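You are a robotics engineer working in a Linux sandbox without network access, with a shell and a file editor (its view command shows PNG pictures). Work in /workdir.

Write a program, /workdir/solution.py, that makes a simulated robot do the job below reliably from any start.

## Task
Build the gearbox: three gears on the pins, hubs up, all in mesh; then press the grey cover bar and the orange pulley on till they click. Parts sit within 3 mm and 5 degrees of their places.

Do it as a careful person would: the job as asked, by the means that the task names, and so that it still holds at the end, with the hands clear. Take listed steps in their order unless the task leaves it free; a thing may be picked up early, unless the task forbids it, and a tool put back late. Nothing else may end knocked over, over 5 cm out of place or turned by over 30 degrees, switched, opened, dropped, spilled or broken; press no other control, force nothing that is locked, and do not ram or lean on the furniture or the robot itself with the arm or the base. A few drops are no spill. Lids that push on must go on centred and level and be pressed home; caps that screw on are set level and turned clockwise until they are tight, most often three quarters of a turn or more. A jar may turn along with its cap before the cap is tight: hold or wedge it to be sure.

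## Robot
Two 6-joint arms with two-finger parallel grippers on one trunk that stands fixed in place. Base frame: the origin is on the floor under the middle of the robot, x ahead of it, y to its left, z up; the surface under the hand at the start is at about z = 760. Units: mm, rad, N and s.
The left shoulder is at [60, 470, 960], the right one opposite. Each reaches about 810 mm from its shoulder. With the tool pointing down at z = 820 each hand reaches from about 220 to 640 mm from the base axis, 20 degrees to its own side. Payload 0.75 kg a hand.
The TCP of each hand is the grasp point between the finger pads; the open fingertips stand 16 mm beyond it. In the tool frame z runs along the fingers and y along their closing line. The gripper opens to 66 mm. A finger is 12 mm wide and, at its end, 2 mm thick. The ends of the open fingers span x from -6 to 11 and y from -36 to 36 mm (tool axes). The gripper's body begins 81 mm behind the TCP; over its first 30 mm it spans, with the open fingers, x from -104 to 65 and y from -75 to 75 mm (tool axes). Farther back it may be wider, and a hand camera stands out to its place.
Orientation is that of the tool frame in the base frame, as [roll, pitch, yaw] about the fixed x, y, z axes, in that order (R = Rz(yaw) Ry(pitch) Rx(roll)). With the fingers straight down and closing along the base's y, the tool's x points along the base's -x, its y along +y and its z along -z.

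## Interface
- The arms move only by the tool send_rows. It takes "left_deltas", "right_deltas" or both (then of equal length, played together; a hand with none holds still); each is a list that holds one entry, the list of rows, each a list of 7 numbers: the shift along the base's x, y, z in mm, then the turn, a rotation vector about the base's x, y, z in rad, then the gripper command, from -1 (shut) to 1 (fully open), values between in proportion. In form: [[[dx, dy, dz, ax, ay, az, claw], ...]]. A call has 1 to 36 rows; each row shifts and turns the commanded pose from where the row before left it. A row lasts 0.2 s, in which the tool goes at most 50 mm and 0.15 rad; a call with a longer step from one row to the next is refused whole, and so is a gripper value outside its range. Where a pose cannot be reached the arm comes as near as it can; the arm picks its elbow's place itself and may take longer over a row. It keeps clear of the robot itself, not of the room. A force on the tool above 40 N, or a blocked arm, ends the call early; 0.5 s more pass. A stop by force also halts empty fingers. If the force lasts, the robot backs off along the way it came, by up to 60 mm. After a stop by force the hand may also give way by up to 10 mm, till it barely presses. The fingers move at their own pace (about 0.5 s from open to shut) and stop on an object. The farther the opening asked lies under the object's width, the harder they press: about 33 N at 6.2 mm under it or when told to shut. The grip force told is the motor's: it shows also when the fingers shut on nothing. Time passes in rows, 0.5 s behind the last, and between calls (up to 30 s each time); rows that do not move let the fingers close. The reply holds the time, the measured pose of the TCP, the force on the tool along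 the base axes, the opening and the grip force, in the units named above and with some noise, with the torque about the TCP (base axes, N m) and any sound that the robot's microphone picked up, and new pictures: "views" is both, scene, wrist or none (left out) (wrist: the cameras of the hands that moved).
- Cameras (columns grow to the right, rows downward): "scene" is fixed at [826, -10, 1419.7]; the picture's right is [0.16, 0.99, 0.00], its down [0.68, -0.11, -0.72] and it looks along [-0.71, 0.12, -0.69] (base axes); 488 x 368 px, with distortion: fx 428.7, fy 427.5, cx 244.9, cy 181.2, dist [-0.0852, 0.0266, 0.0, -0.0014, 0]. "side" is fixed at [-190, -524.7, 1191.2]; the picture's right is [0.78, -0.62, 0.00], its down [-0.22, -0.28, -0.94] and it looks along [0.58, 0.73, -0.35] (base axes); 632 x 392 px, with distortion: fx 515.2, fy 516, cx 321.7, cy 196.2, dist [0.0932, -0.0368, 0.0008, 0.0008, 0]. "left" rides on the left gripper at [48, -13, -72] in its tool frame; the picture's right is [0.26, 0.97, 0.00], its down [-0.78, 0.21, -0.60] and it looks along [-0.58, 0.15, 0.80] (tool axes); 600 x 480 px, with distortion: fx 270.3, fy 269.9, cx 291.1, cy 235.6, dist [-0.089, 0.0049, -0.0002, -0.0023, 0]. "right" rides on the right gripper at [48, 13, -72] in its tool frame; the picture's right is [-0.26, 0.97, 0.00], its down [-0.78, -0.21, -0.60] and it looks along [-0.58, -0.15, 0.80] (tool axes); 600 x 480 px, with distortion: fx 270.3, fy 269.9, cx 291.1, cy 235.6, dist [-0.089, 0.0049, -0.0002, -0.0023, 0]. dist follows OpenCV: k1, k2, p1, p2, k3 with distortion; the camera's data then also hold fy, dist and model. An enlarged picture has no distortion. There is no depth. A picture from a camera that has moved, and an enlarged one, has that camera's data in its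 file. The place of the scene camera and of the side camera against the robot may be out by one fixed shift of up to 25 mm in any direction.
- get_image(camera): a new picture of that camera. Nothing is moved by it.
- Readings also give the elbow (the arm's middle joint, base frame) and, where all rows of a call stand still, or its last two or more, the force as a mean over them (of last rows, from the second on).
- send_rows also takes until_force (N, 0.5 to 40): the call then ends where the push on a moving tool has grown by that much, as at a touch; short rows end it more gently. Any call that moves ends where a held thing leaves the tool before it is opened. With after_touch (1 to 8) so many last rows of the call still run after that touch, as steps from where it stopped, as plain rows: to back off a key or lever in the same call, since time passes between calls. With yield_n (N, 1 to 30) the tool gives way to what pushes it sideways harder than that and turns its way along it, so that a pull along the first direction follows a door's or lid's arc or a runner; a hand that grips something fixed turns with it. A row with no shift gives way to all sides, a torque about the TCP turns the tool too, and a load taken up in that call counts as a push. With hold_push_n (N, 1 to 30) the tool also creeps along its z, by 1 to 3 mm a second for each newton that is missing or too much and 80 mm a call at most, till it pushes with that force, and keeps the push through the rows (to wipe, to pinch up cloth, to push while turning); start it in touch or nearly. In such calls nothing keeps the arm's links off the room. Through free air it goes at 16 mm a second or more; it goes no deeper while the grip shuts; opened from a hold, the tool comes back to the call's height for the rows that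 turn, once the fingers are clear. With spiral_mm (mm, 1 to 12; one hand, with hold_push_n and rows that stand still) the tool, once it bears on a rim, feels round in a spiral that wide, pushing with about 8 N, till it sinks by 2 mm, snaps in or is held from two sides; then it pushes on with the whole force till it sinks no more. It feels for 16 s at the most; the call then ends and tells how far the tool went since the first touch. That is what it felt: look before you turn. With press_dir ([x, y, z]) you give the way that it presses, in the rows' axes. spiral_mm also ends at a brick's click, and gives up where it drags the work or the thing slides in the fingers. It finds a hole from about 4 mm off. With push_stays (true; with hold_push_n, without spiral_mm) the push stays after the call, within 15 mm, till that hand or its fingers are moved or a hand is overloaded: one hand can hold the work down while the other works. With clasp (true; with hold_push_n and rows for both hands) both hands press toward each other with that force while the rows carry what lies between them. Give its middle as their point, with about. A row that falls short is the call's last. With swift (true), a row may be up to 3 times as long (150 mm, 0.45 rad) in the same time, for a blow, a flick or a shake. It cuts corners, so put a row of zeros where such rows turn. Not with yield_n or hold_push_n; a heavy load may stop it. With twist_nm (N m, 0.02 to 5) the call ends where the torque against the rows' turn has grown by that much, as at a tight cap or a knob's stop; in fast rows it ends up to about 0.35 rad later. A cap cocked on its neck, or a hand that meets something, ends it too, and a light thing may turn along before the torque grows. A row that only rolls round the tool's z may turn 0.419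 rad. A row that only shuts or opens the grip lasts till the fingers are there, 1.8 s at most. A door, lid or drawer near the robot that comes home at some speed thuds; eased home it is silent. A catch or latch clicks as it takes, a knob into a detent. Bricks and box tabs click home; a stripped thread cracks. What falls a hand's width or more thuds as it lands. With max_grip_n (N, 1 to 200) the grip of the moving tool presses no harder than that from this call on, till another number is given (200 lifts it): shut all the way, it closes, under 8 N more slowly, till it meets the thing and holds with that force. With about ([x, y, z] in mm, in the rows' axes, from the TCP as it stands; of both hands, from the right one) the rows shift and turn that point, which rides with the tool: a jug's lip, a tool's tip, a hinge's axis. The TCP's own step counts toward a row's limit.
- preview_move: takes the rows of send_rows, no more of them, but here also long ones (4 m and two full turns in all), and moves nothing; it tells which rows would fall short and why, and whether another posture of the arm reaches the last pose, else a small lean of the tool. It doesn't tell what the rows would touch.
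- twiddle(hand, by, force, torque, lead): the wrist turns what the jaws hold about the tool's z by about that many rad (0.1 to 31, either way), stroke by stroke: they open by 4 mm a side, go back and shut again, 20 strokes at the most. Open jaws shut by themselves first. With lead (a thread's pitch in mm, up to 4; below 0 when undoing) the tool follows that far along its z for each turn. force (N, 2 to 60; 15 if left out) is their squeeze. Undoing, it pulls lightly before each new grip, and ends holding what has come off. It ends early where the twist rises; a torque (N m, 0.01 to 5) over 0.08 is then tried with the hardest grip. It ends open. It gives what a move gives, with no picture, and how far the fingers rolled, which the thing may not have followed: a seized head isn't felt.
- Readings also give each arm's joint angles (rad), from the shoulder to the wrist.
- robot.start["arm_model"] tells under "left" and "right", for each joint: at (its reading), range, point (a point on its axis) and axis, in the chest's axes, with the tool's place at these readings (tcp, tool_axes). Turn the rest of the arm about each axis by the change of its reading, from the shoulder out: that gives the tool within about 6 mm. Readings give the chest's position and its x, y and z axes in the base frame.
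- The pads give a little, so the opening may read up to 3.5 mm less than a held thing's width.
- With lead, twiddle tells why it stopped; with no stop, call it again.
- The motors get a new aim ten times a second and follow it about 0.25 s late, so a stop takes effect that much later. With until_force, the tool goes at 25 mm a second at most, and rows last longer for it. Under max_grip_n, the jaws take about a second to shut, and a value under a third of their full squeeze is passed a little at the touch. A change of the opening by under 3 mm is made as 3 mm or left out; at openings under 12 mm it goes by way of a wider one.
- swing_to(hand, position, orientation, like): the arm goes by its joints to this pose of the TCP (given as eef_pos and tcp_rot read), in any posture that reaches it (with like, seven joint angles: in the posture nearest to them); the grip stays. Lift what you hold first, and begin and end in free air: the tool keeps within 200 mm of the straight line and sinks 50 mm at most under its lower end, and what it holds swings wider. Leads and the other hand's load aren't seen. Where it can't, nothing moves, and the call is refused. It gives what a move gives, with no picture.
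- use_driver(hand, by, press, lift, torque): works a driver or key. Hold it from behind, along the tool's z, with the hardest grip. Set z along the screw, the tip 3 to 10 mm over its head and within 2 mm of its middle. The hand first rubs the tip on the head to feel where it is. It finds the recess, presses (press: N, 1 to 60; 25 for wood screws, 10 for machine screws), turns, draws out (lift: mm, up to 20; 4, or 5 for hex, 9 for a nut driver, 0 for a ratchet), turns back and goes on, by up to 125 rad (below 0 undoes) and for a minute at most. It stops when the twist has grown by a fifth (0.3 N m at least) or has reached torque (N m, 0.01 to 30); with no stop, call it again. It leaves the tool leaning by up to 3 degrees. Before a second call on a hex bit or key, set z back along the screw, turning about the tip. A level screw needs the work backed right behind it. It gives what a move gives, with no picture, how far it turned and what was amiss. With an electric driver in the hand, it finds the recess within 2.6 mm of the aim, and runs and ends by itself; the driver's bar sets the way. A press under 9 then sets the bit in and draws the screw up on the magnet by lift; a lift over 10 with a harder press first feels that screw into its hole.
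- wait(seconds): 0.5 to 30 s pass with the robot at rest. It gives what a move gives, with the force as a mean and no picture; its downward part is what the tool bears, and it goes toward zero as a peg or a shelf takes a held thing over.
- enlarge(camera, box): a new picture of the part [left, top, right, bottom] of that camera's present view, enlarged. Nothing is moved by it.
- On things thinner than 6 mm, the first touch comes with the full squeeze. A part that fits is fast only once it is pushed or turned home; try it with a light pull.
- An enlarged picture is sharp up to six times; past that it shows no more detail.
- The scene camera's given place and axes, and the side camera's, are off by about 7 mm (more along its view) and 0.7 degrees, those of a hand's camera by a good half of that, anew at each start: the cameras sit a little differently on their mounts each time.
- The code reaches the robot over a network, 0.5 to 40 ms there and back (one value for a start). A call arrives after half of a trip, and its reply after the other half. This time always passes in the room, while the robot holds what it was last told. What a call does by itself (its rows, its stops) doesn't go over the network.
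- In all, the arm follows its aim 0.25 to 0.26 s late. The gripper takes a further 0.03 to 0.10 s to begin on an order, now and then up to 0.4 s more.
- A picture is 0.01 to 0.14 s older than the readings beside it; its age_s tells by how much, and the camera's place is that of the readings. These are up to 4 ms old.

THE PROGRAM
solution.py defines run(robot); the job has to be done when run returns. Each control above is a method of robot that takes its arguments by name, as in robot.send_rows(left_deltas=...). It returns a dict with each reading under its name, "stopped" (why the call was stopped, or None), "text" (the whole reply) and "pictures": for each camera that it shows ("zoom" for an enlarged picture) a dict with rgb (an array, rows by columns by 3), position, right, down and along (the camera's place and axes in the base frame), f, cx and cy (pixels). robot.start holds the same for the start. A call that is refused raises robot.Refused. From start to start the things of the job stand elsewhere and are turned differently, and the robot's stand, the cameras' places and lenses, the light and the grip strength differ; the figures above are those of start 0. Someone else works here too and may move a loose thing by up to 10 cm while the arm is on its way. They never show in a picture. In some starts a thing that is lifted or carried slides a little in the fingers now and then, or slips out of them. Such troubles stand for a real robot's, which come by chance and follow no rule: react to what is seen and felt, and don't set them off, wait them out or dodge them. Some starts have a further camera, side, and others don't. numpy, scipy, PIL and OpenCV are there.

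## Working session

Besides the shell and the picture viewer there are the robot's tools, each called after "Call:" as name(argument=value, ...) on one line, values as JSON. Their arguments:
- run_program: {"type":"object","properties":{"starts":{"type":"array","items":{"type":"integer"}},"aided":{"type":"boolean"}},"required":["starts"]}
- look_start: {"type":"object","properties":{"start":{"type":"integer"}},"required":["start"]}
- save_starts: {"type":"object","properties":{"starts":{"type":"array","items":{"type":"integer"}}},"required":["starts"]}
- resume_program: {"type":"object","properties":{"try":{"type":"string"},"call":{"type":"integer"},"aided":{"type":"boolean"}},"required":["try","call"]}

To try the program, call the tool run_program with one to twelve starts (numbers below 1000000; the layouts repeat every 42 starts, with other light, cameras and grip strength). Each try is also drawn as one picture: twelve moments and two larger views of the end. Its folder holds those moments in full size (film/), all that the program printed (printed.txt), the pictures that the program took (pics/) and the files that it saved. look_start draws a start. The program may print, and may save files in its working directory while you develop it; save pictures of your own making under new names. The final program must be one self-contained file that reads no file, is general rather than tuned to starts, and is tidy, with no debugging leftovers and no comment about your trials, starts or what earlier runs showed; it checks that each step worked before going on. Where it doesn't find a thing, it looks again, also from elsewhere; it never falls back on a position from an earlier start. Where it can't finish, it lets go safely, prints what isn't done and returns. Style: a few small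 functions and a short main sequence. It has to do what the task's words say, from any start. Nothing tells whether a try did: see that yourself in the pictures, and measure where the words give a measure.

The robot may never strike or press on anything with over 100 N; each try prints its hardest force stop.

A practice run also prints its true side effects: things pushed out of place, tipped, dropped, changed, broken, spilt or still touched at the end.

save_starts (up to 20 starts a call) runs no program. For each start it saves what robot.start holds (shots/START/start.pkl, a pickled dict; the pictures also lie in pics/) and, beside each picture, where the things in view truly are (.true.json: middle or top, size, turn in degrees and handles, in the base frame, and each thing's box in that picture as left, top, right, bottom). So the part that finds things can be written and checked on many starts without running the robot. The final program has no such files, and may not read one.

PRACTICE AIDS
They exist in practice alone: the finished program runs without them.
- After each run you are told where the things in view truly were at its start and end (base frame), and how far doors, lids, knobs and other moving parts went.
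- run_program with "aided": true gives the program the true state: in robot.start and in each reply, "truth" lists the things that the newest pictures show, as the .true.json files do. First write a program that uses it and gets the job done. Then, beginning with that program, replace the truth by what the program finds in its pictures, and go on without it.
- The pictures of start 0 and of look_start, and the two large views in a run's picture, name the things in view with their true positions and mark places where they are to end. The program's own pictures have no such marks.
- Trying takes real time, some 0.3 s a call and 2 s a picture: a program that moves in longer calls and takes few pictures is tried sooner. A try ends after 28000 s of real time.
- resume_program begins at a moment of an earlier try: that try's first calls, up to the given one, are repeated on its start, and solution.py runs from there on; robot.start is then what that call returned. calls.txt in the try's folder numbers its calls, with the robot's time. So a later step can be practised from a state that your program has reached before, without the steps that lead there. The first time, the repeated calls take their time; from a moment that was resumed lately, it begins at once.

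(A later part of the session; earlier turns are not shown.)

```bash
cd /workdir && sed -n 1,420p solution.py
```

```text
"""Builds the gearbox: three gears on their pins, then the cover bar and the pulley pressed on.

Every pose is a 4x4 matrix in mm. A part's frame lies in the middle of its underside; a hand's
frame lies between its fingertips. Poses are measured by fitting edge models to the pictures.
"""
import copy
import itertools
from collections import namedtuple
from contextlib import suppress
from functools import lru_cache, partial

import cv2
import numpy as np
from numpy.linalg import inv, norm
from scipy.spatial import ConvexHull
from scipy.spatial.transform import Rotation
from scipy.stats import siegelslopes

TABLE = 760.0
UP = np.array([0.0, 0.0, 1.0])


class Trouble(Exception):
    """A step did not work out."""


# ---------------------------------------------------------------- geometry

def unit(v):
    return v / (norm(v, axis=-1, keepdims=True) + 1e-12)


def pose(shift=(0, 0, 0), turn=(0, 0, 0)):
    """The pose with this position and this rotation vector."""
    T = np.eye(4)
    T[:3, :3] = cv2.Rodrigues(np.array(turn, float))[0]
    T[:3, 3] = shift
    return T


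def flat(x=0.0, y=0.0, z=0.0, yaw=0.0):
    return pose((x, y, z), (0, 0, yaw))


def about(point, turn):
    return pose(point, turn) @ pose(-np.asarray(point))


def apply(T, points):
    return np.asarray(points, float) @ T[:3, :3].T + T[:3, 3]


def turn_of(T):
    return Rotation.from_matrix(T[:3, :3]).as_rotvec()


def yaw_of(T):
    return np.arctan2(T[1, 0], T[0, 0])


def raised(T, height):
    return flat(z=height) @ T


def on_bench(T):
    return flat(*T[:2, 3], TABLE, yaw_of(T))


def upright(T):
    return flat(*T[:3, 3], yaw_of(T))


def tilt_of(T):
    return np.arccos(np.clip(T[2, 2], -1, 1))


def wrap(angle, period=2 * np.pi):
    return (angle + period / 2) % period - period / 2


class Solid:
    """A convex body, given by its corners."""

    def __init__(self, corners):
        self.corners = np.array(corners, float)
        self.planes = np.unique(ConvexHull(self.corners).equations.round(6), axis=0)

    def distance(self, points):
        return (points @ self.planes[:, :3].T + self.planes[:, 3]).max(-1)

    def hides(self, eye, points, margin):
        a = self.planes[:, :3] @ eye + self.planes[:, 3] - margin
        b = points @ self.planes[:, :3].T + self.planes[:, 3] - margin
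        t = a / (a - b + 1e-12)
        enter = np.where(a > 0, np.where(b > 0, 2, t), 0).max(-1)
        return enter < np.where((a <= 0) & (b > 0), t, 1).min(-1)


def cylinder(x, r, z0, z1):
    a = np.arange(20) * np.pi / 10
    return Solid([(x + r * np.cos(t), r * np.sin(t), z) for t in a for z in (z0, z1)])


def block(xs, ys, zs):
    return Solid(list(itertools.product(xs, ys, zs)))


def hidden(eye, points, bodies, margin):
    """Which points lie behind one of the bodies, each a pair of a pose and its solids."""
    out = np.zeros(points.shape[:-1], bool)
    for T, solids in bodies:
        local_eye, local = apply(inv(T), eye), apply(inv(T), points)
        for solid in solids:
            out |= solid.hides(local_eye, local, margin)
    return out


# ---------------------------------------------------------------- edge models
# An edge point is a row of: place, direction, outward normal, and the cue, which is the way
# that the colour inside differs from the colour outside (zero where any difference will do).

ANY, LIGHT, DARK = np.zeros(3), np.ones(3) / 3, -np.ones(3) / 3
BRASS = np.array([0.6, 0.3, -0.9])


def edge_rows(points, directions, normals, cue):
    return np.hstack(np.broadcast_arrays(points, directions, normals, cue))


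def ring(x, z, r, cue, y=0.0, gap=1.05):
    a = np.linspace(0, 2 * np.pi, max(14, int(2 * np.pi * r / gap)), endpoint=False)
    normals = np.c_[np.cos(a), np.sin(a), 0 * a]
    return edge_rows([x, y, z] + r * normals, np.cross(UP, normals), normals, cue)


def line(start, end, normal, cue, gap=1.5):
    start, end = np.array(start, float), np.array(end, float)
    n = max(2, int(norm(end - start) / gap))
    points = start + (np.arange(n)[:, None] + 0.5) / n * (end - start)
    return edge_rows(points, unit(end - start), np.array(normal, float), cue)


def flanks(eye, start, end, r, cue, facing=(), gap=1.5):
    """The outline of a rod as seen from the eye; of a rounded edge, the side that is open."""
    axis = unit(np.subtract(end, start))
    sight = eye - start - axis * ((eye - start) @ axis)
    near = min(r / norm(sight), 1)
    rows = [np.zeros((0, 12))]
    for side in (1, -1):
        n = unit(sight) * near + side * np.cross(axis, unit(sight)) * np.sqrt(1 - near ** 2)
        if all(n @ np.array(f) > -0.15 for f in facing):
            rows.append(line(start + r * n, end + r * n, n, cue, gap))
    return np.vstack(rows)


def tooth_outline(count):
    """Corners of a toothed wheel of module 1, as complex numbers."""
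    root, tip = count / 2 - 1.1 + 0.9j, count / 2 + 1 + 0.41j
    tooth = np.array([np.conj(root), np.conj(tip), tip, root])
    return (tooth * np.exp(2j * np.pi * np.arange(count) / count)[:, None]).ravel()


def teeth(count, z, cue):
    corners = tooth_outline(count)
    sides = np.roll(corners, -1) - corners
    side = np.repeat(np.arange(len(corners)), np.tile([2, 1, 2, 1], count))
    p = corners[side] + sides[side] * np.tile([0.3, 0.7, 0.5, 0.3, 0.7, 0.5], count)
    directions = unit(np.c_[sides.real, sides.imag, 0 * sides.real])[side]
    return edge_rows(np.c_[p.real, p.imag, z + 0 * p.real], directions, np.cross(directions, UP), cue)


def within_teeth(count, points):
    p = points[..., 0] + 1j * points[..., 1]
    p = abs(p) * np.exp(1j * wrap(np.angle(p), 2 * np.pi / count)) - (count / 2 - 1.1)
    return (p.real < 0) | ((p.real < 2.1) & (abs(p.imag) < 0.9 - 0.233 * p.real))


class Shape:
    """What is known of a thing: `tint` is how its colour stands out from the bench, `face` the
    height of its broad top, `seat` its place on the base, `entry` the height over that place at
    which it meets the tips of the pins. It is held by the width `grip`, above the height `ledge`;
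    after a fall by any of its `spans`, each a frame whose y runs across it and the width there.
    Let go on the bench at one of its `tilts`, it comes to lie flat or stays as it is."""
    teeth = ledge = 0
    round = cued = True
    tilts = tuple(np.linspace(0, 1.3, 11))

    def __init__(self, name, tint, face, solids, seat=None, entry=None, grip=None):
        self.name, self.tint, self.face, self.solids = name, np.array(tint), face, solids
        self.seat, self.entry, self.grip = seat, entry, grip
        self.corners = np.vstack([solid.corners for solid in solids])
        self.height = self.corners[:, 2].max()
        spread = np.outer(np.abs(self.corners[:, :2]).max(0) + 12, np.linspace(-1, 1, 5))
        self.marks = np.array(list(itertools.product(*spread, [face])))
        self.middle = UP * face / 2
        self.spans = [(pose(self.middle), grip)]

    def outline(self, eye):
        return self.fixed_outline(eye)

    def fixed_outline(self, eye):
        """The edge points that help to place the base once the thing is on it."""
        return np.zeros((0, 12))

    def edges(self, eye):
        """The edge points that the thing itself does not hide from the eye."""
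        rows = self.outline(eye)
        rows[:, 9:] *= self.cued
        return rows[~hidden(eye, rows[:, :3], [(np.eye(4), self.solids)], -0.1)]

    def plain(self):
        """The same shape with no cues, for where it lies in shade."""
        twin = copy.copy(self)
        twin.cued = False
        return twin


class Gear(Shape):
    ledge = 5

    def __init__(self, name, tint, count, x, z, shaft=False):
        hub = [cylinder(0, 6, 5, 20), cylinder(0, 4.45, 20, 32)] if shaft else [cylinder(0, 8, 5, 16)]
        solids = [cylinder(0, count / 2, 0, 5)] + hub
        super().__init__(name, tint, 5, solids, flat(x, 0, z), 64 - z, 12 if shaft else 13)
        self.teeth, self.shaft, self.shaded = count, shaft, count == 36
        self.spans = [(pose(self.middle), count + 2), (flat(z=11.5), self.grip)]
        on_rim_and_hub = np.pi - np.arctan2(self.height - 5, count / 2 - hub[-1].corners[0, 0])
        self.tilts += (on_rim_and_hub,)
        self.rims = np.vstack([teeth(count, height, self.tint) for height in (0, 5)])

    def outline(self, eye):
        beside = self.rims[:, :3] + 0.25 * self.rims[:, 6:9]
        sight = (eye - beside) / (eye - beside)[:, 2:]
        passing = beside + sight * (np.linspace(0, 5, 11)[:, None, None] - beside[:, 2:])
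        rim = self.rims[~within_teeth(self.teeth, passing).any(0) | (self.rims[:, 2] == 5 * (eye[2] > 0)) & self.shaded]
        top = ring(0, 33, 3.5, ANY) if self.shaft else ring(0, 16, 2.25, DARK, gap=0.35)
        return np.vstack([rim, top, ring(0, 0, 2.25, DARK, gap=0.35), self.fixed_outline(eye)])

    def fixed_outline(self, eye):
        if not self.shaft:
            return np.zeros((0, 12))
        return np.vstack([flanks(eye, (0, 0, 6), (0, 0, 20), 6, ANY), flanks(eye, (0, 0, 22), (0, 0, 31), 4.45, ANY)])


class Pulley(Shape):
    def outline(self, eye):
        return np.vstack([ring(0, z, r, ANY) for z in (0, 12) for r in (4.74, 17)])


class Bar(Shape):
    round = False
    holes = ((-71, 3.03), (-28, 2.16), (1, 2.16), (34, 6.4), (72, 3.03))

    def __init__(self):
        solids = [block((-80, 80), (-12, 12), (0, 8))]
        super().__init__('cover bar', (-1.5, 0, 1.7), 8, solids, flat(0, 0, 57.5), 11.5, 24)
        self.spans = [(pose((x, 0, 4), (roll, 0, 0)), width)
                      for x in (0, -35, 35, -68, 68) for roll, width in ((0, 24), (np.pi / 2, 8))]

    def fixed_outline(self, eye):
        if eye[2] < 4:
            mirror = np.array([1, 1, -1])
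            from_above = self.fixed_outline(eye * mirror + 8 * UP)
            return from_above * np.r_[mirror, mirror, mirror, 1, 1, 1] + np.r_[8 * UP, np.zeros(9)]
        rows = [ring(x, 8, r, ANY) for x, r in self.holes if eye[2] > 0.2 * abs(eye[1])]
        for s in (1, -1):
            rows += [line((-80, 12 * s, 8), (80, 12 * s, 8), (0, s, 0), ANY, 3),
                     line((80 * s, -12, 8), (80 * s, 12, 8), (s, 0, 0), ANY)]
            if s * eye[1] > 0.5 * eye[2]:
                rows += [line((-80, 12 * s, 0), (80, 12 * s, 0), (0, 0, -1), ANY, 4)]
                rows += [line((x, 12 * s, 0), (x, 12 * s, 8), (x / 80, 0, 0), ANY, 1) for x in (-80, 80)]
        return np.vstack(rows)


class Base(Shape):
    """The base with the parts that are on it so far."""
    round = False
    pins = ((-28, 32), (1, 39), (34, 46))
    posts = (-71, 72)
    tips = [(x, 0, 64) for x, _ in pins] + [(x, 0, 68) for x in posts]

    def __init__(self, parts=()):
        solids = [block((-82, 82), (-34, 34), (0, 29)), cylinder(-52, 7, 30, 37.5)]
        for x, collar in self.pins:
            solids += [cylinder(x, 2, collar, 62), cylinder(x, 4.85, 30, collar - 0.4)]
        for x in self.posts:
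            solids += [cylinder(x, 5, 30, 56), cylinder(x, 2.95, 56, 67)]
        solids += [Solid(apply(part.seat, solid.corners)) for part in parts for solid in part.solids]
        super().__init__('base', DARK * 1.5, 30, solids)
        self.parts = tuple(parts)
        self.marks = np.vstack([self.marks] + [apply(part.seat, part.marks) for part in parts[-1:]])

    def outline(self, eye):
        rows = []
        for x, collar in self.pins:
            foot, top = ring(x, 30, 4.85, BRASS), ring(x, collar - 0.4, 4.85, BRASS)
            towards = (foot[:, 6:9] * (eye - foot[:, :3])).sum(1) > 0
            rows += [foot[towards], top[~towards], ring(x, 64, 1.2, LIGHT),
                     flanks(eye, (x, 0, collar + 1), (x, 0, 60), 2, ANY),
                     flanks(eye, (x, 0, 30.3), (x, 0, collar - 0.7), 4.85, BRASS)]
        for x in self.posts:
            rows += [flanks(eye, (x, 0, 31), (x, 0, 54.5), 5, ANY), flanks(eye, (x, 0, 58), (x, 0, 65), 2.95, ANY)]
        for s in (1, -1):
            rows += [flanks(eye, (-80, 32 * s, 27), (80, 32 * s, 27), 3, DARK, [(0, s, 0), UP], 3.5),
                     flanks(eye, (80 * s, -32, 27), (80 * s, 32, 27), 3, DARK, [(s, 0, 0), UP], 3)]
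            for t in (1, -1):
                rows += [ring(75 * s, 30.45, 2.2, LIGHT, 28 * t),
                         flanks(eye, (80 * s, 32 * t, 6), (80 * s, 32 * t, 27), 3, DARK, [(s, 0, 0), (0, t, 0)], 2)]
        for part in self.parts:
            shift = part.seat[:3, 3]
            rows.append(part.fixed_outline(eye - shift) + np.r_[shift, np.zeros(9)])
        return np.vstack(rows)


WHITE = Gear('white gear', (-0.6, 0, 1.6), 36, -28, 32)
RED = Gear('red gear', (0.8, -0.8, 0), 44, 1, 39)
BLUE = Gear('blue gear', (-0.7, 0, 0.7), 52, 34, 46, shaft=True)
BAR = Bar()
PULLEY = Pulley('pulley', (0.5, 0.3, -0.8), 12, [cylinder(0, 17, 0, 12)], flat(34, 0, 66), 13, 34)
PARTS = (WHITE, RED, BLUE, BAR, PULLEY)
GRIPPER = block((-107, 62), (-75, 75), (-200, -97))
STAND = (np.eye(4), [block((-250, 190), (-700, 700), (780, 837))])


def fingers(width):
    """The two fingers as solids in the hand's frame."""
    half = width / 2
    return [Solid([(x, s * (half + y), -t) for t in (0, 62)
                   for x in (-5 - 0.4 * t, 5 + 0.22 * t) for y in (0, 1.6 + 0.45 * t)]) for s in (1, -1)]


def finger_edges(eye, width):
    rows = []
    for s in (1, -1):
        y = s * width / 2
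        rows.append(line((5, y + 1.6 * s, 0), (10, y + 12.35 * s, -25), (0, s, 0), DARK))
        if s * (y - eye[1]) > 6:
            rows += [line((-5, y, 0), (-14.25, y + 2.5 * s, -25), (-0.3, -s, 0), DARK),
                     line((-4.9, y, 0), (4.9, y, 0), (0, -s, 0), DARK, 1)]
    return np.vstack(rows)


# ---------------------------------------------------------------- vision

SURE, LIKELY = 0.64, 0.52  # shares of a model's edges that agree with the picture


class View:
    """One picture without distortion, its camera's pose and the bodies that stand in the way."""

    def __init__(self, picture):
        self.f = np.array([picture['f'], picture.get('fy', picture['f'])])
        self.c = np.array([picture['cx'], picture['cy']])
        rgb = np.ascontiguousarray(picture['rgb'])
        if 'dist' in picture:
            K = np.array([[self.f[0], 0, self.c[0]], [0, self.f[1], self.c[1]], [0, 0, 1]])
            rgb = cv2.undistort(rgb, K, np.array(picture['dist'], float))
        self.image = cv2.GaussianBlur(rgb.astype(np.float32), (0, 0), 0.7)
        self.size = np.array(rgb.shape[1::-1])
        axes = Rotation.from_matrix(np.array([picture[k] for k in ('right', 'down', 'along')]).T)
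        self.pose = pose(picture['position'], axes.as_rotvec())
        self.blockers = []

    @property
    def eye(self):
        return self.pose[:3, 3]

    def pixels(self, points):
        local = apply(inv(self.pose), points)
        return local[..., :2] / np.maximum(local[..., 2:], 1) * self.f + self.c

    def colours(self, pixels):
        grid = pixels.reshape(len(pixels), -1, 2).clip(-9, 9999).astype(np.float32)
        found = cv2.remap(self.image, grid, None, cv2.INTER_LINEAR, borderMode=cv2.BORDER_REPLICATE)
        return found.reshape(pixels.shape[:-1] + (3,))

    def shows(self, points):
        pixels = self.pixels(points)
        inside = ((pixels > 3) & (pixels < self.size - 4)).all(-1)
        return inside & ~hidden(self.eye, points, self.blockers, 0.8)

    def grain(self, point):
        """The size of a pixel at this point, in mm."""
        return max(apply(inv(self.pose), point)[2], 20) / self.f[0]


def variant(view, shape, T, turn, depth=0.0, tilt=0.0):
    """T turned about its own axes, moved along the line of sight by a fraction of its distance, and tilted."""
    centre = apply(T, shape.middle)
    sight = centre - view.eye
    return pose(sight * depth) @ about(centre, unit(np.cross(sight, T[:3, 2])) * tilt) @ T @ about(shape.middle, turn)


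def slopes(image, signed):
    """The image's gradient and its size. Unless signed, its angle is doubled, so that a rise and a fall are alike."""
    x, y = (cv2.Sobel(np.float32(image), -1, *order, ksize=1, scale=0.5) for order in ((1, 0), (0, 1)))
    size = cv2.magnitude(x, y)
    return np.array([x, y] if signed else [x * x - y * y, 2 * x * y] / (size + 1e-9)), size


def scan(view, shape, T, axes, span, step, options, count, face=None):
    """Slides the outline of the shape, or of this face of it, in each of its variants along the first two
    axes, within span of T. Returns the best matches, each as its score, the shifted T and the variant's options."""
    plane = pose(apply(T, shape.middle), turn_of(axes))
    eye = apply(inv(plane), view.eye)
    outlines = [solid.corners for solid in shape.solids] if face is None else [face]
    places = [inv(plane) @ variant(view, shape, T, *option) for option in options]
    rays = [np.array([apply(place, corners) - eye for place in places]) for corners in outlines]
    polygons = [(eye - ray * eye[2] / ray[..., 2:])[..., :2].clip(-200, 200) / step for ray in rays]
    half = int(max(abs(polygon).max() for polygon in polygons)) + 4
    reach = (np.broadcast_to(span, 2) / step).astype(int)
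    x, y = np.meshgrid(*[np.arange(-r - half, r + half + 1) * step for r in reach])
    points = apply(plane, np.dstack([x, y, 0 * x]))
    colours = cv2.GaussianBlur(view.colours(view.pixels(points)), (0, 0), 1.0)
    slope, size = slopes(colours @ shape.tint, shape.cued)
    shown = cv2.erode(view.shows(points).astype(np.uint8), np.ones((3, 3)))
    slope *= shown / (size + 0.03 * (colours.mean(2) + 30))
    best, which = -np.ones(2 * reach[::-1] + 1), np.zeros(2 * reach[::-1] + 1, int)
    for i in range(len(options)):
        mask = np.zeros((2 * half + 1, 2 * half + 1), np.uint8)
```

```bash
cd /workdir && sed -n 420,860p solution.py
```

```text
        mask = np.zeros((2 * half + 1, 2 * half + 1), np.uint8)
        for polygon in polygons:
            corners = ((polygon[i] + half) * 16).astype(np.int32)
            cv2.fillPoly(mask, [cv2.convexHull(corners) if face is None else corners], 255, cv2.LINE_8, 4)
        border, size = slopes(cv2.GaussianBlur(mask.astype(np.float32) / 255, (0, 0), 0.6), shape.cued)
        score = sum(cv2.matchTemplate(*pair, cv2.TM_CCORR) for pair in zip(slope, border)) / (size.sum() + 1)
        which[score > best] = i
        best = np.maximum(best, score)
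    found = []
    for _ in range(count):
        row, col = np.unravel_index(best.argmax(), best.shape)
        shift = plane[:3, :2] @ ((col, row) - reach) * step
        found.append((best.max(), pose(shift) @ T, options[which[row, col]]))
        gap = 8 if step > 1 else 3
        best[max(row - gap, 0):row + gap + 1, max(col - gap, 0):col + gap + 1] = -1
    return found


def attitudes(shape):
    """Turns that lead from lying flat to roughly any way in which a fallen thing may lie."""
    if not shape.round:
        return [turn_of(pose(turn=(0, slope, 0)) @ pose(turn=(roll, 0, 0)))
                for slope in (0, 0.3, -0.3) for roll in np.arange(-2, 4) * np.pi / 6]
    rings = ((0, 1), (0.7, 6), (1.3, 9)) + (((1.85, 9), (2.4, 6), (np.pi, 1)) if shape.teeth else ())
    return [tilt * flat(yaw=2 * np.pi * k / count)[:3, 0] for tilt, count in rings for k in range(count)]


def spot(camera, shape, T, span, swing=np.pi / 2, plausible=lambda guess: True, fallen=False, screens=()):
    """Yields likely poses of a shape that lies level with T, within span and swing of it, the best first."""
    if shape.round:
        turns = attitudes(shape) if fallen else [0 * UP]
    else:
        turns = np.outer(np.arange(-swing, swing, 0.07), UP)
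    options = list(itertools.product(turns, (-0.06, 0, 0.06)))
    view = camera.view()
    view.blockers += screens
    found = scan(view, shape, T, np.eye(4), span, 2.0 if shape.round else 3.0, options, 40)
    yield from itertools.islice(filter(plausible, (variant(view, shape, G, option[0]) for _, G, option in found)), 5)


def match(view, T, edges, reach):
    """For each edge point, the plane through the eye that holds the nearest like edge, and a weight."""
    points = apply(T, edges[:, :3])
    uv = view.pixels(points)
    along = unit(view.pixels(points + 0.1 * edges[:, 3:6] @ T[:3, :3].T) - uv)
    out = along[:, ::-1] * (1, -1)
    out *= np.sign(((view.pixels(points + 0.1 * edges[:, 6:9] @ T[:3, :3].T) - uv) * out).sum(1))[:, None]
    k = int(reach / view.grain(points.mean(0))) + 2
    steps = np.arange(-k - 2.0, k + 3)
    strip = uv[:, None, None] + steps[:, None, None] * out[:, None, None] + np.c_[[-1, 0, 1]] * along[:, None, None]
    profile = view.colours(strip).mean(2)
    change = (profile[:, :-2] - profile[:, 2:]) / (profile.mean((1, 2), keepdims=True) + 60)
    cue = edges[:, None, 9:]
    answer = np.where(cue.any(2), (change * cue).sum(2), norm(change, axis=2) / 1.7)
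    i = (answer[:, 1:-1] * (1 - 0.5 * (steps[2:-2] / k) ** 2)).argmax(1)
    before, peak, after = (answer[np.arange(len(i)), i + d] for d in range(3))
    offset = i - k + np.clip(0.5 * (before - after) / np.minimum(before - 2 * peak + after, -1e-6), -0.5, 0.5)
    seen = (uv + offset[:, None] * out - view.c) / view.f
    planes = unit(np.c_[out, -(out * seen).sum(1)]) @ view.pose[:3, :3].T
    return planes, np.clip((peak - 0.015) / 0.05, 0, 1) * (peak >= np.maximum(before, after))


def fit(view, edges_of, T, reaches, stiffness):
    """Draws the pose T onto the picture's edges, against a stiffness of its turn about each axis.
    Returns it with the share of the edges that agree."""
    first, quality, hold = T, 0.0, np.r_[stiffness, [0.01] * 3]
    for k, reach in enumerate(reaches):
        if k % 3 == 0:
            edges = edges_of(apply(inv(T), view.eye))
            edges = edges[view.shows(apply(T, edges[:, :3]))]
        if len(edges) < 30:
            return T, 0.0
        planes, weight = match(view, T, edges, reach)
        grain = view.grain(T[:3, 3])
        for _ in range(4):
            points = apply(T, edges[:, :3])
            centre = points.mean(0)
            miss = (planes * (points - view.eye)).sum(1)
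            w = weight / (1 + (miss / max(reach / 4, grain / 2)) ** 2)
            J = np.c_[np.cross(points - centre, planes) / 50, planes]
            drift = np.r_[50 * turn_of(T @ inv(first)), 0, 0, 0]
            d = -np.linalg.solve(J.T @ (J * w[:, None]) + np.diag(hold), J.T @ (w * miss) + hold * drift)
            T = pose(d[3:]) @ about(centre, d[:3] / 50) @ T
        quality = ((np.abs(miss) < 0.12 + 0.7 * grain) & (weight > 0.3)).sum() / (len(edges) + 5)
    moved = norm(T[:3, 3] - first[:3, 3]) / norm(first[:3, 3] - view.eye)
    strayed = moved > 0.25 or norm(turn_of(T @ inv(first))) > 0.3
    return (first, 0.0) if strayed else (T, quality)


def best(results, enough=1.0):
    """The best of these pairs of a pose and its quality, or the first that is good enough."""
    found = None, -1.0
    for result in results:
        found = max(found, result, key=lambda pair: pair[1])
        if found[1] > enough:
            break
    return found


def openness(eye, T):
    """How squarely the eye looks at a face of the thing at T, from 0 to 1."""
    return abs(unit(eye - T[:3, 3]) @ T[:3, 2])


def track(view, shape, T, slack, steadiness=0.02):
    """Refines a pose that is known to within slack (mm); steadiness is the trust in its tilt."""
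    reaches = [r for r in (8, 6, 4, 3, 2, 1.5, 1) if r <= slack] + [0.7, 0.5, 0.3]
    return fit(view, shape.edges, T, reaches, (steadiness, steadiness, 0.02))


def hunt(view, shape, T, span, steadiness=0.02):
    """Refines the pose of a long thing that may be out by span (mm) across the line of sight."""
    shifts = itertools.product(np.arange(-span, span + 1, 7), repeat=2)
    rough = best(track(view, shape, pose(view.pose[:3, :2] @ shift) @ T, 6, max(steadiness, 0.2)) for shift in shifts)
    return best([rough] + [track(view, shape, rough[0] @ flat(x), 3, steadiness) for x in (-5, 0, 5)])


def measure(view, shape, T):
    """Refines a rough pose, which may be off by some mm and, for a long thing, end for end."""
    if not shape.round:
        return best((best(hunt(view, shape, variant(view, shape, T, yaw * UP, depth), 7) for yaw in (0, np.pi))
                     for depth in (0, 0.06, -0.06)), SURE)
    yaws, step, face = [0], 0.6, None
    if shape.teeth:
        corners = tooth_outline(shape.teeth)
        yaws, step = np.arange(4) * np.pi / 2 / shape.teeth, 0.35
        face = np.c_[corners.real, corners.imag, shape.face * (apply(inv(T), view.eye)[2] > 0) + 0 * corners.real]
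    options = list(itertools.product(np.outer(yaws, UP), np.arange(-0.09, 0.1, 0.03), (-0.06, 0, 0.06)))
    return best(track(view, shape, variant(view, shape, G, *option), 1 if shape.teeth else 1.5)
                for _, G, option in scan(view, shape, T, view.pose, 7, step, options, 3, face))


def overlay(view, shape, T):
    """Moves and turns the shape's outline onto the patch of its colour near T; returns the pose and its score."""
    for span, spread in ((15, 0.25), (5, 0.12), (3, 0.06)):
        sways = np.array(list(itertools.product((-spread, 0, spread), repeat=2)))
        turns = sways @ (np.eye(3)[:2] if shape.round else np.diag([0, 0.5, 0.3])[1:])
        options = list(itertools.product(turns, (-spread / 3, 0, spread / 3)))
        score, T, option = scan(view, shape, T, view.pose, span, 1.0 if shape.round else 1.5, options, 1)[0]
        T = variant(view, shape, T, *option)
    return T, score


def orient(view, shape, T):
    """Measures a fallen thing near T, trying out every way in which it may lie. A face of it has to
    be seen, for any two straight lines look like a thing edge on."""
    centre = flat(*apply(T, shape.middle), yaw_of(T))
    starts = [centre @ pose(turn=turn) @ pose(-shape.middle) for turn in attitudes(shape)]
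    distinct = []
    for G, _ in sorted((overlay(view, shape, G) for G in starts), key=lambda guess: -guess[1]):
        if openness(view.eye, G) > 0.15 and all(G[:3, 2] @ other[:3, 2] < 0.99 for other in distinct):
            distinct.append(G)
    results = [track(view, shape, G, 4) for G in starts if not shape.teeth]
    results += [measure(view, shape, G) for G in distinct[:9 if shape.round else 4]]
    found = best([(T, 0.0)] + [(G, quality) for G, quality in results if openness(view.eye, G) > 0.25])
    for _ in range(2 if shape.teeth else 0):
        found = best([found, track(view, shape, found[0] @ about(shape.middle, (np.pi, 0, 0)), 1)])
    return found


def in_any_light(refine, view, shape, T):
    """Refines a pose; a gear's also without the cues, for in shade its face may be darker than its flanks."""
    found = refine(view, shape, T)
    if shape.teeth and 0.2 < found[1] < SURE:
        plain = refine(view, shape.plain(), T)
        return plain if plain[1] > SURE else found
    return found


def height_of(shape, T):
    return apply(T, shape.corners)[:, 2].min() - TABLE


def find(camera, shape, *guesses, fallen=False):
    """Looks closely at these lists of guesses in turn; returns the shape's pose or None."""
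    refine, margin, least = (orient, 22, SURE) if fallen else (measure, 14, LIKELY)
    results = (in_any_light(refine, camera.zoom(apply(G, shape.corners), margin), shape, G)
               for G in itertools.chain(*guesses))
    T, quality = best(((T, quality) for T, quality in results if -60 < height_of(shape, T) < 260), SURE)
    return T if quality > least else None


def resting(shape, T):
    """A roughly measured pose, set level if it nearly is, and on the bench unless it lies on something else."""
    if T[2, 2] < 0 and not shape.teeth:
        T = T @ about(shape.middle, (np.pi, 0, 0))
    if tilt_of(T) < 0.1:
        T = upright(T)
    return raised(T, -height_of(shape, T)) if height_of(shape, T) < 18 else T


def follow(view, shape, T, steadiness=0.02):
    """The pose of a thing that was at T a moment ago."""
    found = track(view, shape, T, 1.5, steadiness)
    if found[1] < 0.68:
        refine = measure if shape.round else partial(hunt, span=14, steadiness=steadiness)
        found = best([found, in_any_light(refine, view, shape, T)])
    if found[1] < 0.6 and shape.teeth:
        found = best([found, fit(view, shape.plain().edges, found[0], (0.5, 0.3, 0.3), [0.02] * 3)])
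    if found[1] < 0.45:
        raise Trouble(f'the {shape.name} is not where it was')
    return found[0]


class BenchMap:
    """Where a view shows the bare bench, and how its near edge runs."""

    def __init__(self, view):
        y, x = np.meshgrid(np.arange(-450.0, 450, 3), np.arange(120.0, 650, 3))
        points = np.dstack([x, y, TABLE + 0 * x])
        colours = cv2.GaussianBlur(view.colours(view.pixels(points)), (0, 0), 1.0)
        light = colours.mean(2)
        hue = colours / (light[..., None] + 1)
        middle = (abs(x - 400) < 90) & (abs(y) < 250)
        bare = view.shows(points) & (light > 0.5 * np.median(light[middle]))
        bare &= norm(hue - np.median(hue[middle], axis=0), axis=2) < 0.2
        bare = cv2.morphologyEx(bare.astype(np.uint8), cv2.MORPH_OPEN, np.ones((9, 9)))
        _, patches = cv2.connectedComponents(bare)
        bare &= patches == np.bincount(patches[bare > 0], minlength=1).argmax()
        self.slope, self.edge = siegelslopes(x[bare.argmax(0), 0][50:250], y[0, 50:250])
        self.gaps = 3 * cv2.distanceTransform(bare, cv2.DIST_L2, 5)

    def inside(self, T):
        """How far a pose lies behind the near edge."""
        return T[0, 3] - self.edge - self.slope * T[1, 3]

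    def room(self, points):
        """How far these points are from anything that is not bare bench."""
        cells = ((points[:, :2] - (120, -450)) / 3).clip(0, np.array(self.gaps.shape) - 1).astype(int)
        return self.gaps[cells[:, 0], cells[:, 1]].min()


# ---------------------------------------------------------------- arms

UPPER_ARM, FOREARM, WRIST = 306, 300, (0, 0, -216)
RESTS = ((260, 370, -0.5), (240, 560, 0.3), (170, 630, 0.95))  # x, y and yaw at which the left hand may wait


def aim(position, yaw, lean):
    """The hand's pose with its camera behind it as it faces yaw, the fingertips leaning ahead."""
    return pose(position, (0, 0, yaw)) @ pose(turn=(0, np.pi - lean, 0))


def heading(T):
    return np.arctan2(-T[0, 1] - T[1, 0], T[1, 1] - T[0, 0])


def lean_of(T):
    return np.arcsin(flat(yaw=heading(T))[:3, 0] @ T[:3, 2])


def difference(A, B):
    """The shift and the turn that take A to B."""
    return np.r_[B[:3, 3] - A[:3, 3], turn_of(B @ inv(A))]


def nudged(T, change):
    return pose(change[:3]) @ about(T[:3, 3], change[3:]) @ T


def between(A, B, count):
    """So many even steps from A, the last of which is B."""
    return [nudged(A, difference(A, B) * k / count) for k in range(1, count + 1)]


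class Camera:
    """A camera that stands fixed, `shift` away from where it is said to be."""

    def __init__(self, robot, name):
        self.robot, self.name = robot, name
        self.first = robot.start['pictures'][name]
        self.lens = View(self.first)
        self.shift = np.zeros(3)

    def place(self):
        return pose(self.shift) @ self.lens.pose

    def develop(self, picture):
        view = View(picture)
        view.pose = pose(self.shift) @ view.pose
        return view

    def view(self):
        return self.develop(self.robot.get_image(camera=self.name)['pictures'][self.name])

    def zoom(self, points, margin):
        """An enlarged view of these points."""
        local = apply(inv(self.place()), points)
        xy = (local[:, :2] / np.maximum(local[:, 2:], 10)).clip(-1.3, 1.3)
        uv = xy * (1 + self.first.get('dist', [0])[0] * (xy ** 2).sum(1, keepdims=True)) * self.lens.f + self.lens.c
        pad = margin * self.lens.f[0] / max(local[:, 2].mean(), 50)
        low = np.clip(uv.min(0) - pad, 0, self.lens.size - 60)
        high = np.clip(uv.max(0) + pad, low + 59, self.lens.size - 1)
        reply = self.robot.enlarge(camera=self.name, box=[int(v) for v in (*low, *high)])
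        return self.develop(reply['pictures']['zoom'])


class Hand(Camera):
    """An arm with its gripper and camera.

    The readings are out by `skew` and `lift`, which the pictures reveal. The soft joints come to
    rest off their command by `slack`. `load` is the part that is held, at `held` in the hand's frame.
    """

    def __init__(self, robot, name, onlooker):
        super().__init__(robot, name)
        self.shoulder = np.add(robot.start['chest position'], robot.start['arm_model'][name]['point'][1])
        self.side = np.sign(self.shoulder[1])
        self.tip = pose((3.5, 0, 16.5))
        self.skew, self.lift, self.slack = np.zeros(3), 0.0, np.zeros(6)
        self.load = self.held = None
        self.claw, self.clicks = 1.0, 0
        self.read(robot.start)
        self.command = self.tool
        self.mount = inv(self.tool) @ self.lens.pose
        self.rest = min((self.aside(*rest) for rest in RESTS), key=lambda T: self.shadow(T, onlooker))

    def read(self, reply):
        turn = Rotation.from_euler('xyz', reply[self.name + '_tcp_rot']).as_rotvec()
        self.tool = pose(reply[self.name + '_eef_pos'], turn)
        self.width = reply[self.name + '_width']
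        self.force = np.array(reply[self.name + '_contact_force'])
        self.clicks += any(sound in (reply.get('heard') or '') for sound in ('snap', 'click'))
        return reply

    @property
    def pose(self):
        return nudged(self.tool @ self.tip, (0, 0, self.lift, *self.skew))

    def place(self):
        return self.pose @ inv(self.tip) @ self.mount

    def bodies(self):
        return [(self.pose, fingers(self.width) + [GRIPPER])]

    def develop(self, picture):
        view = View(picture)
        self.tool = view.pose @ inv(self.mount)
        view.pose = self.place()
        view.blockers = self.blockers(self.pose)
        return view

    def blockers(self, T):
        return [(T, fingers(self.width))] + ([(T @ self.held, self.load.solids)] if self.load else [])

    def unseen(self, T, marks, bodies=()):
        """The share of these points that the camera would not show with the hand at T."""
        view = copy.copy(self.lens)
        view.pose, view.blockers = T @ inv(self.tip) @ self.mount, self.blockers(T) + list(bodies)
        return 1 - view.shows(marks).mean()

    def calibrate(self, shape, T, known):
        """Corrects the readings so that a thing seen at T has its known turn and height; returns its new pose."""
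        seen = inv(self.pose) @ T
        turn = np.cross(T[:3, 2], known[:3, 2]) + UP * (0 if shape.round else wrap(yaw_of(known) - yaw_of(T), np.pi))
        self.skew = turn_of(pose(turn=turn) @ pose(turn=self.skew))
        self.lift += (known - self.pose @ seen)[2, 3]
        return self.pose @ seen

    def locate(self, shape, T):
        """Finds a thing that should be near T and corrects the readings by it."""
        found = find(self, shape, [T], spot(self, shape, T, 50, 0.21))
        if found is None:
            raise Trouble(f'the {shape.name} is not where it was')
        return self.calibrate(shape, found, T)

    def bearing(self, point):
        return np.arctan2(*(point - self.shoulder)[1::-1])

    def command_for(self, goal):
        return nudged(goal, self.slack - (0, 0, self.lift, *self.skew)) @ inv(self.tip)

    def send(self, rows, **manner):
        for first in range(0, len(rows), 36):
            part = [[float(v) for v in (*row, self.claw)] for row in rows[first:first + 36]]
            reply = self.read(self.robot.send_rows(**{self.name + '_deltas': [part]}, **manner))
            if reply['stopped'] or 'out of reach' in reply['text']:
                self.command = self.command_for(self.pose)
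                break
        if self.load and (self.width < 4 or 'left the tool' in reply['text']):
            part, self.load = self.load, None
            raise Trouble(f'the {part.name} is not in the hand')
        return reply

    def move(self, *goals, step=None):
        """Goes through these poses in straight lines, by at most step (mm) a row; gently with a load."""
        return self.steer([self.command_for(goal) for goal in goals], step or (8.0 if self.load else 30.0))

    def rise(self, height, step=8.0):
        """Goes straight up or down from the last command."""
        return self.steer([raised(self.command, height)], step)

    def steer(self, commands, step):
        rows = []
        for goal in commands:
            change = difference(self.command, goal)
            for left in range(int(max(norm(change[:3]) / step, norm(change[3:]) / min(step / 120, 0.12))) + 1, 0, -1):
                row = difference(self.command, goal) / left
                rows.append(np.r_[row[:3].round(1), np.radians(np.degrees(row[3:]).round(2))])
                self.command = nudged(self.command, rows[-1])
        return self.send(rows)

    def open(self, width):
        self.claw = float(np.clip(width / 33 - 1, -1, 1))
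        return self.send([np.zeros(6)] * 2)

    def push(self, force, shift=(0, 0, 0), **manner):
        self.send([np.r_[shift, 0, 0, 0] / 12] * 12, hold_push_n=force, press_dir=[0, 0, -1], **manner)

    def ease(self):
        """Takes off what is left of a push."""
        for _ in range(8):
            if self.force[2] < 6:
                break
            self.rise(0.6 * self.force[2], 4)
        self.command = self.command_for(self.pose)

    def learn(self, goal, gain=1.0):
        """Takes in how far the hand has come to rest from the goal that it was sent to."""
        self.slack += gain * difference(self.pose, goal)

    def land(self, goal, height=20.0):
        """Comes down on the goal with every joint turning slowly and the same way each time, so
        that the joints' friction leaves the same offset and a correction carries over."""
        over = raised(goal, height)
        ahead = flat(yaw=self.bearing(goal[:3, 3]))[:3, 0]
        aside = about(self.shoulder, 0.025 * UP) @ pose(-14 * ahead) @ over
        aside = about(apply(aside, WRIST), -0.03 * (ahead + UP)) @ aside
        return self.move(over, over, aside, aside, *between(aside, over, 10), *between(over, goal, 10))

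    def settle(self, goal, look, heights, tolerance, clear=20.0):
        """Lands at these heights over the goal, which look() measures anew each time, until it is on it."""
        for height in heights:
            self.land(raised(goal, height), clear)
            self.learn(raised(goal, height), 1.0 if height else 0.75)
            goal = look()
            miss = (abs(inv(goal) @ self.pose)[:3, 3] / tolerance).max()
            if miss < 1:
                break
        if miss > 2:
            raise Trouble(f'the {self.name} hand does not settle')
```

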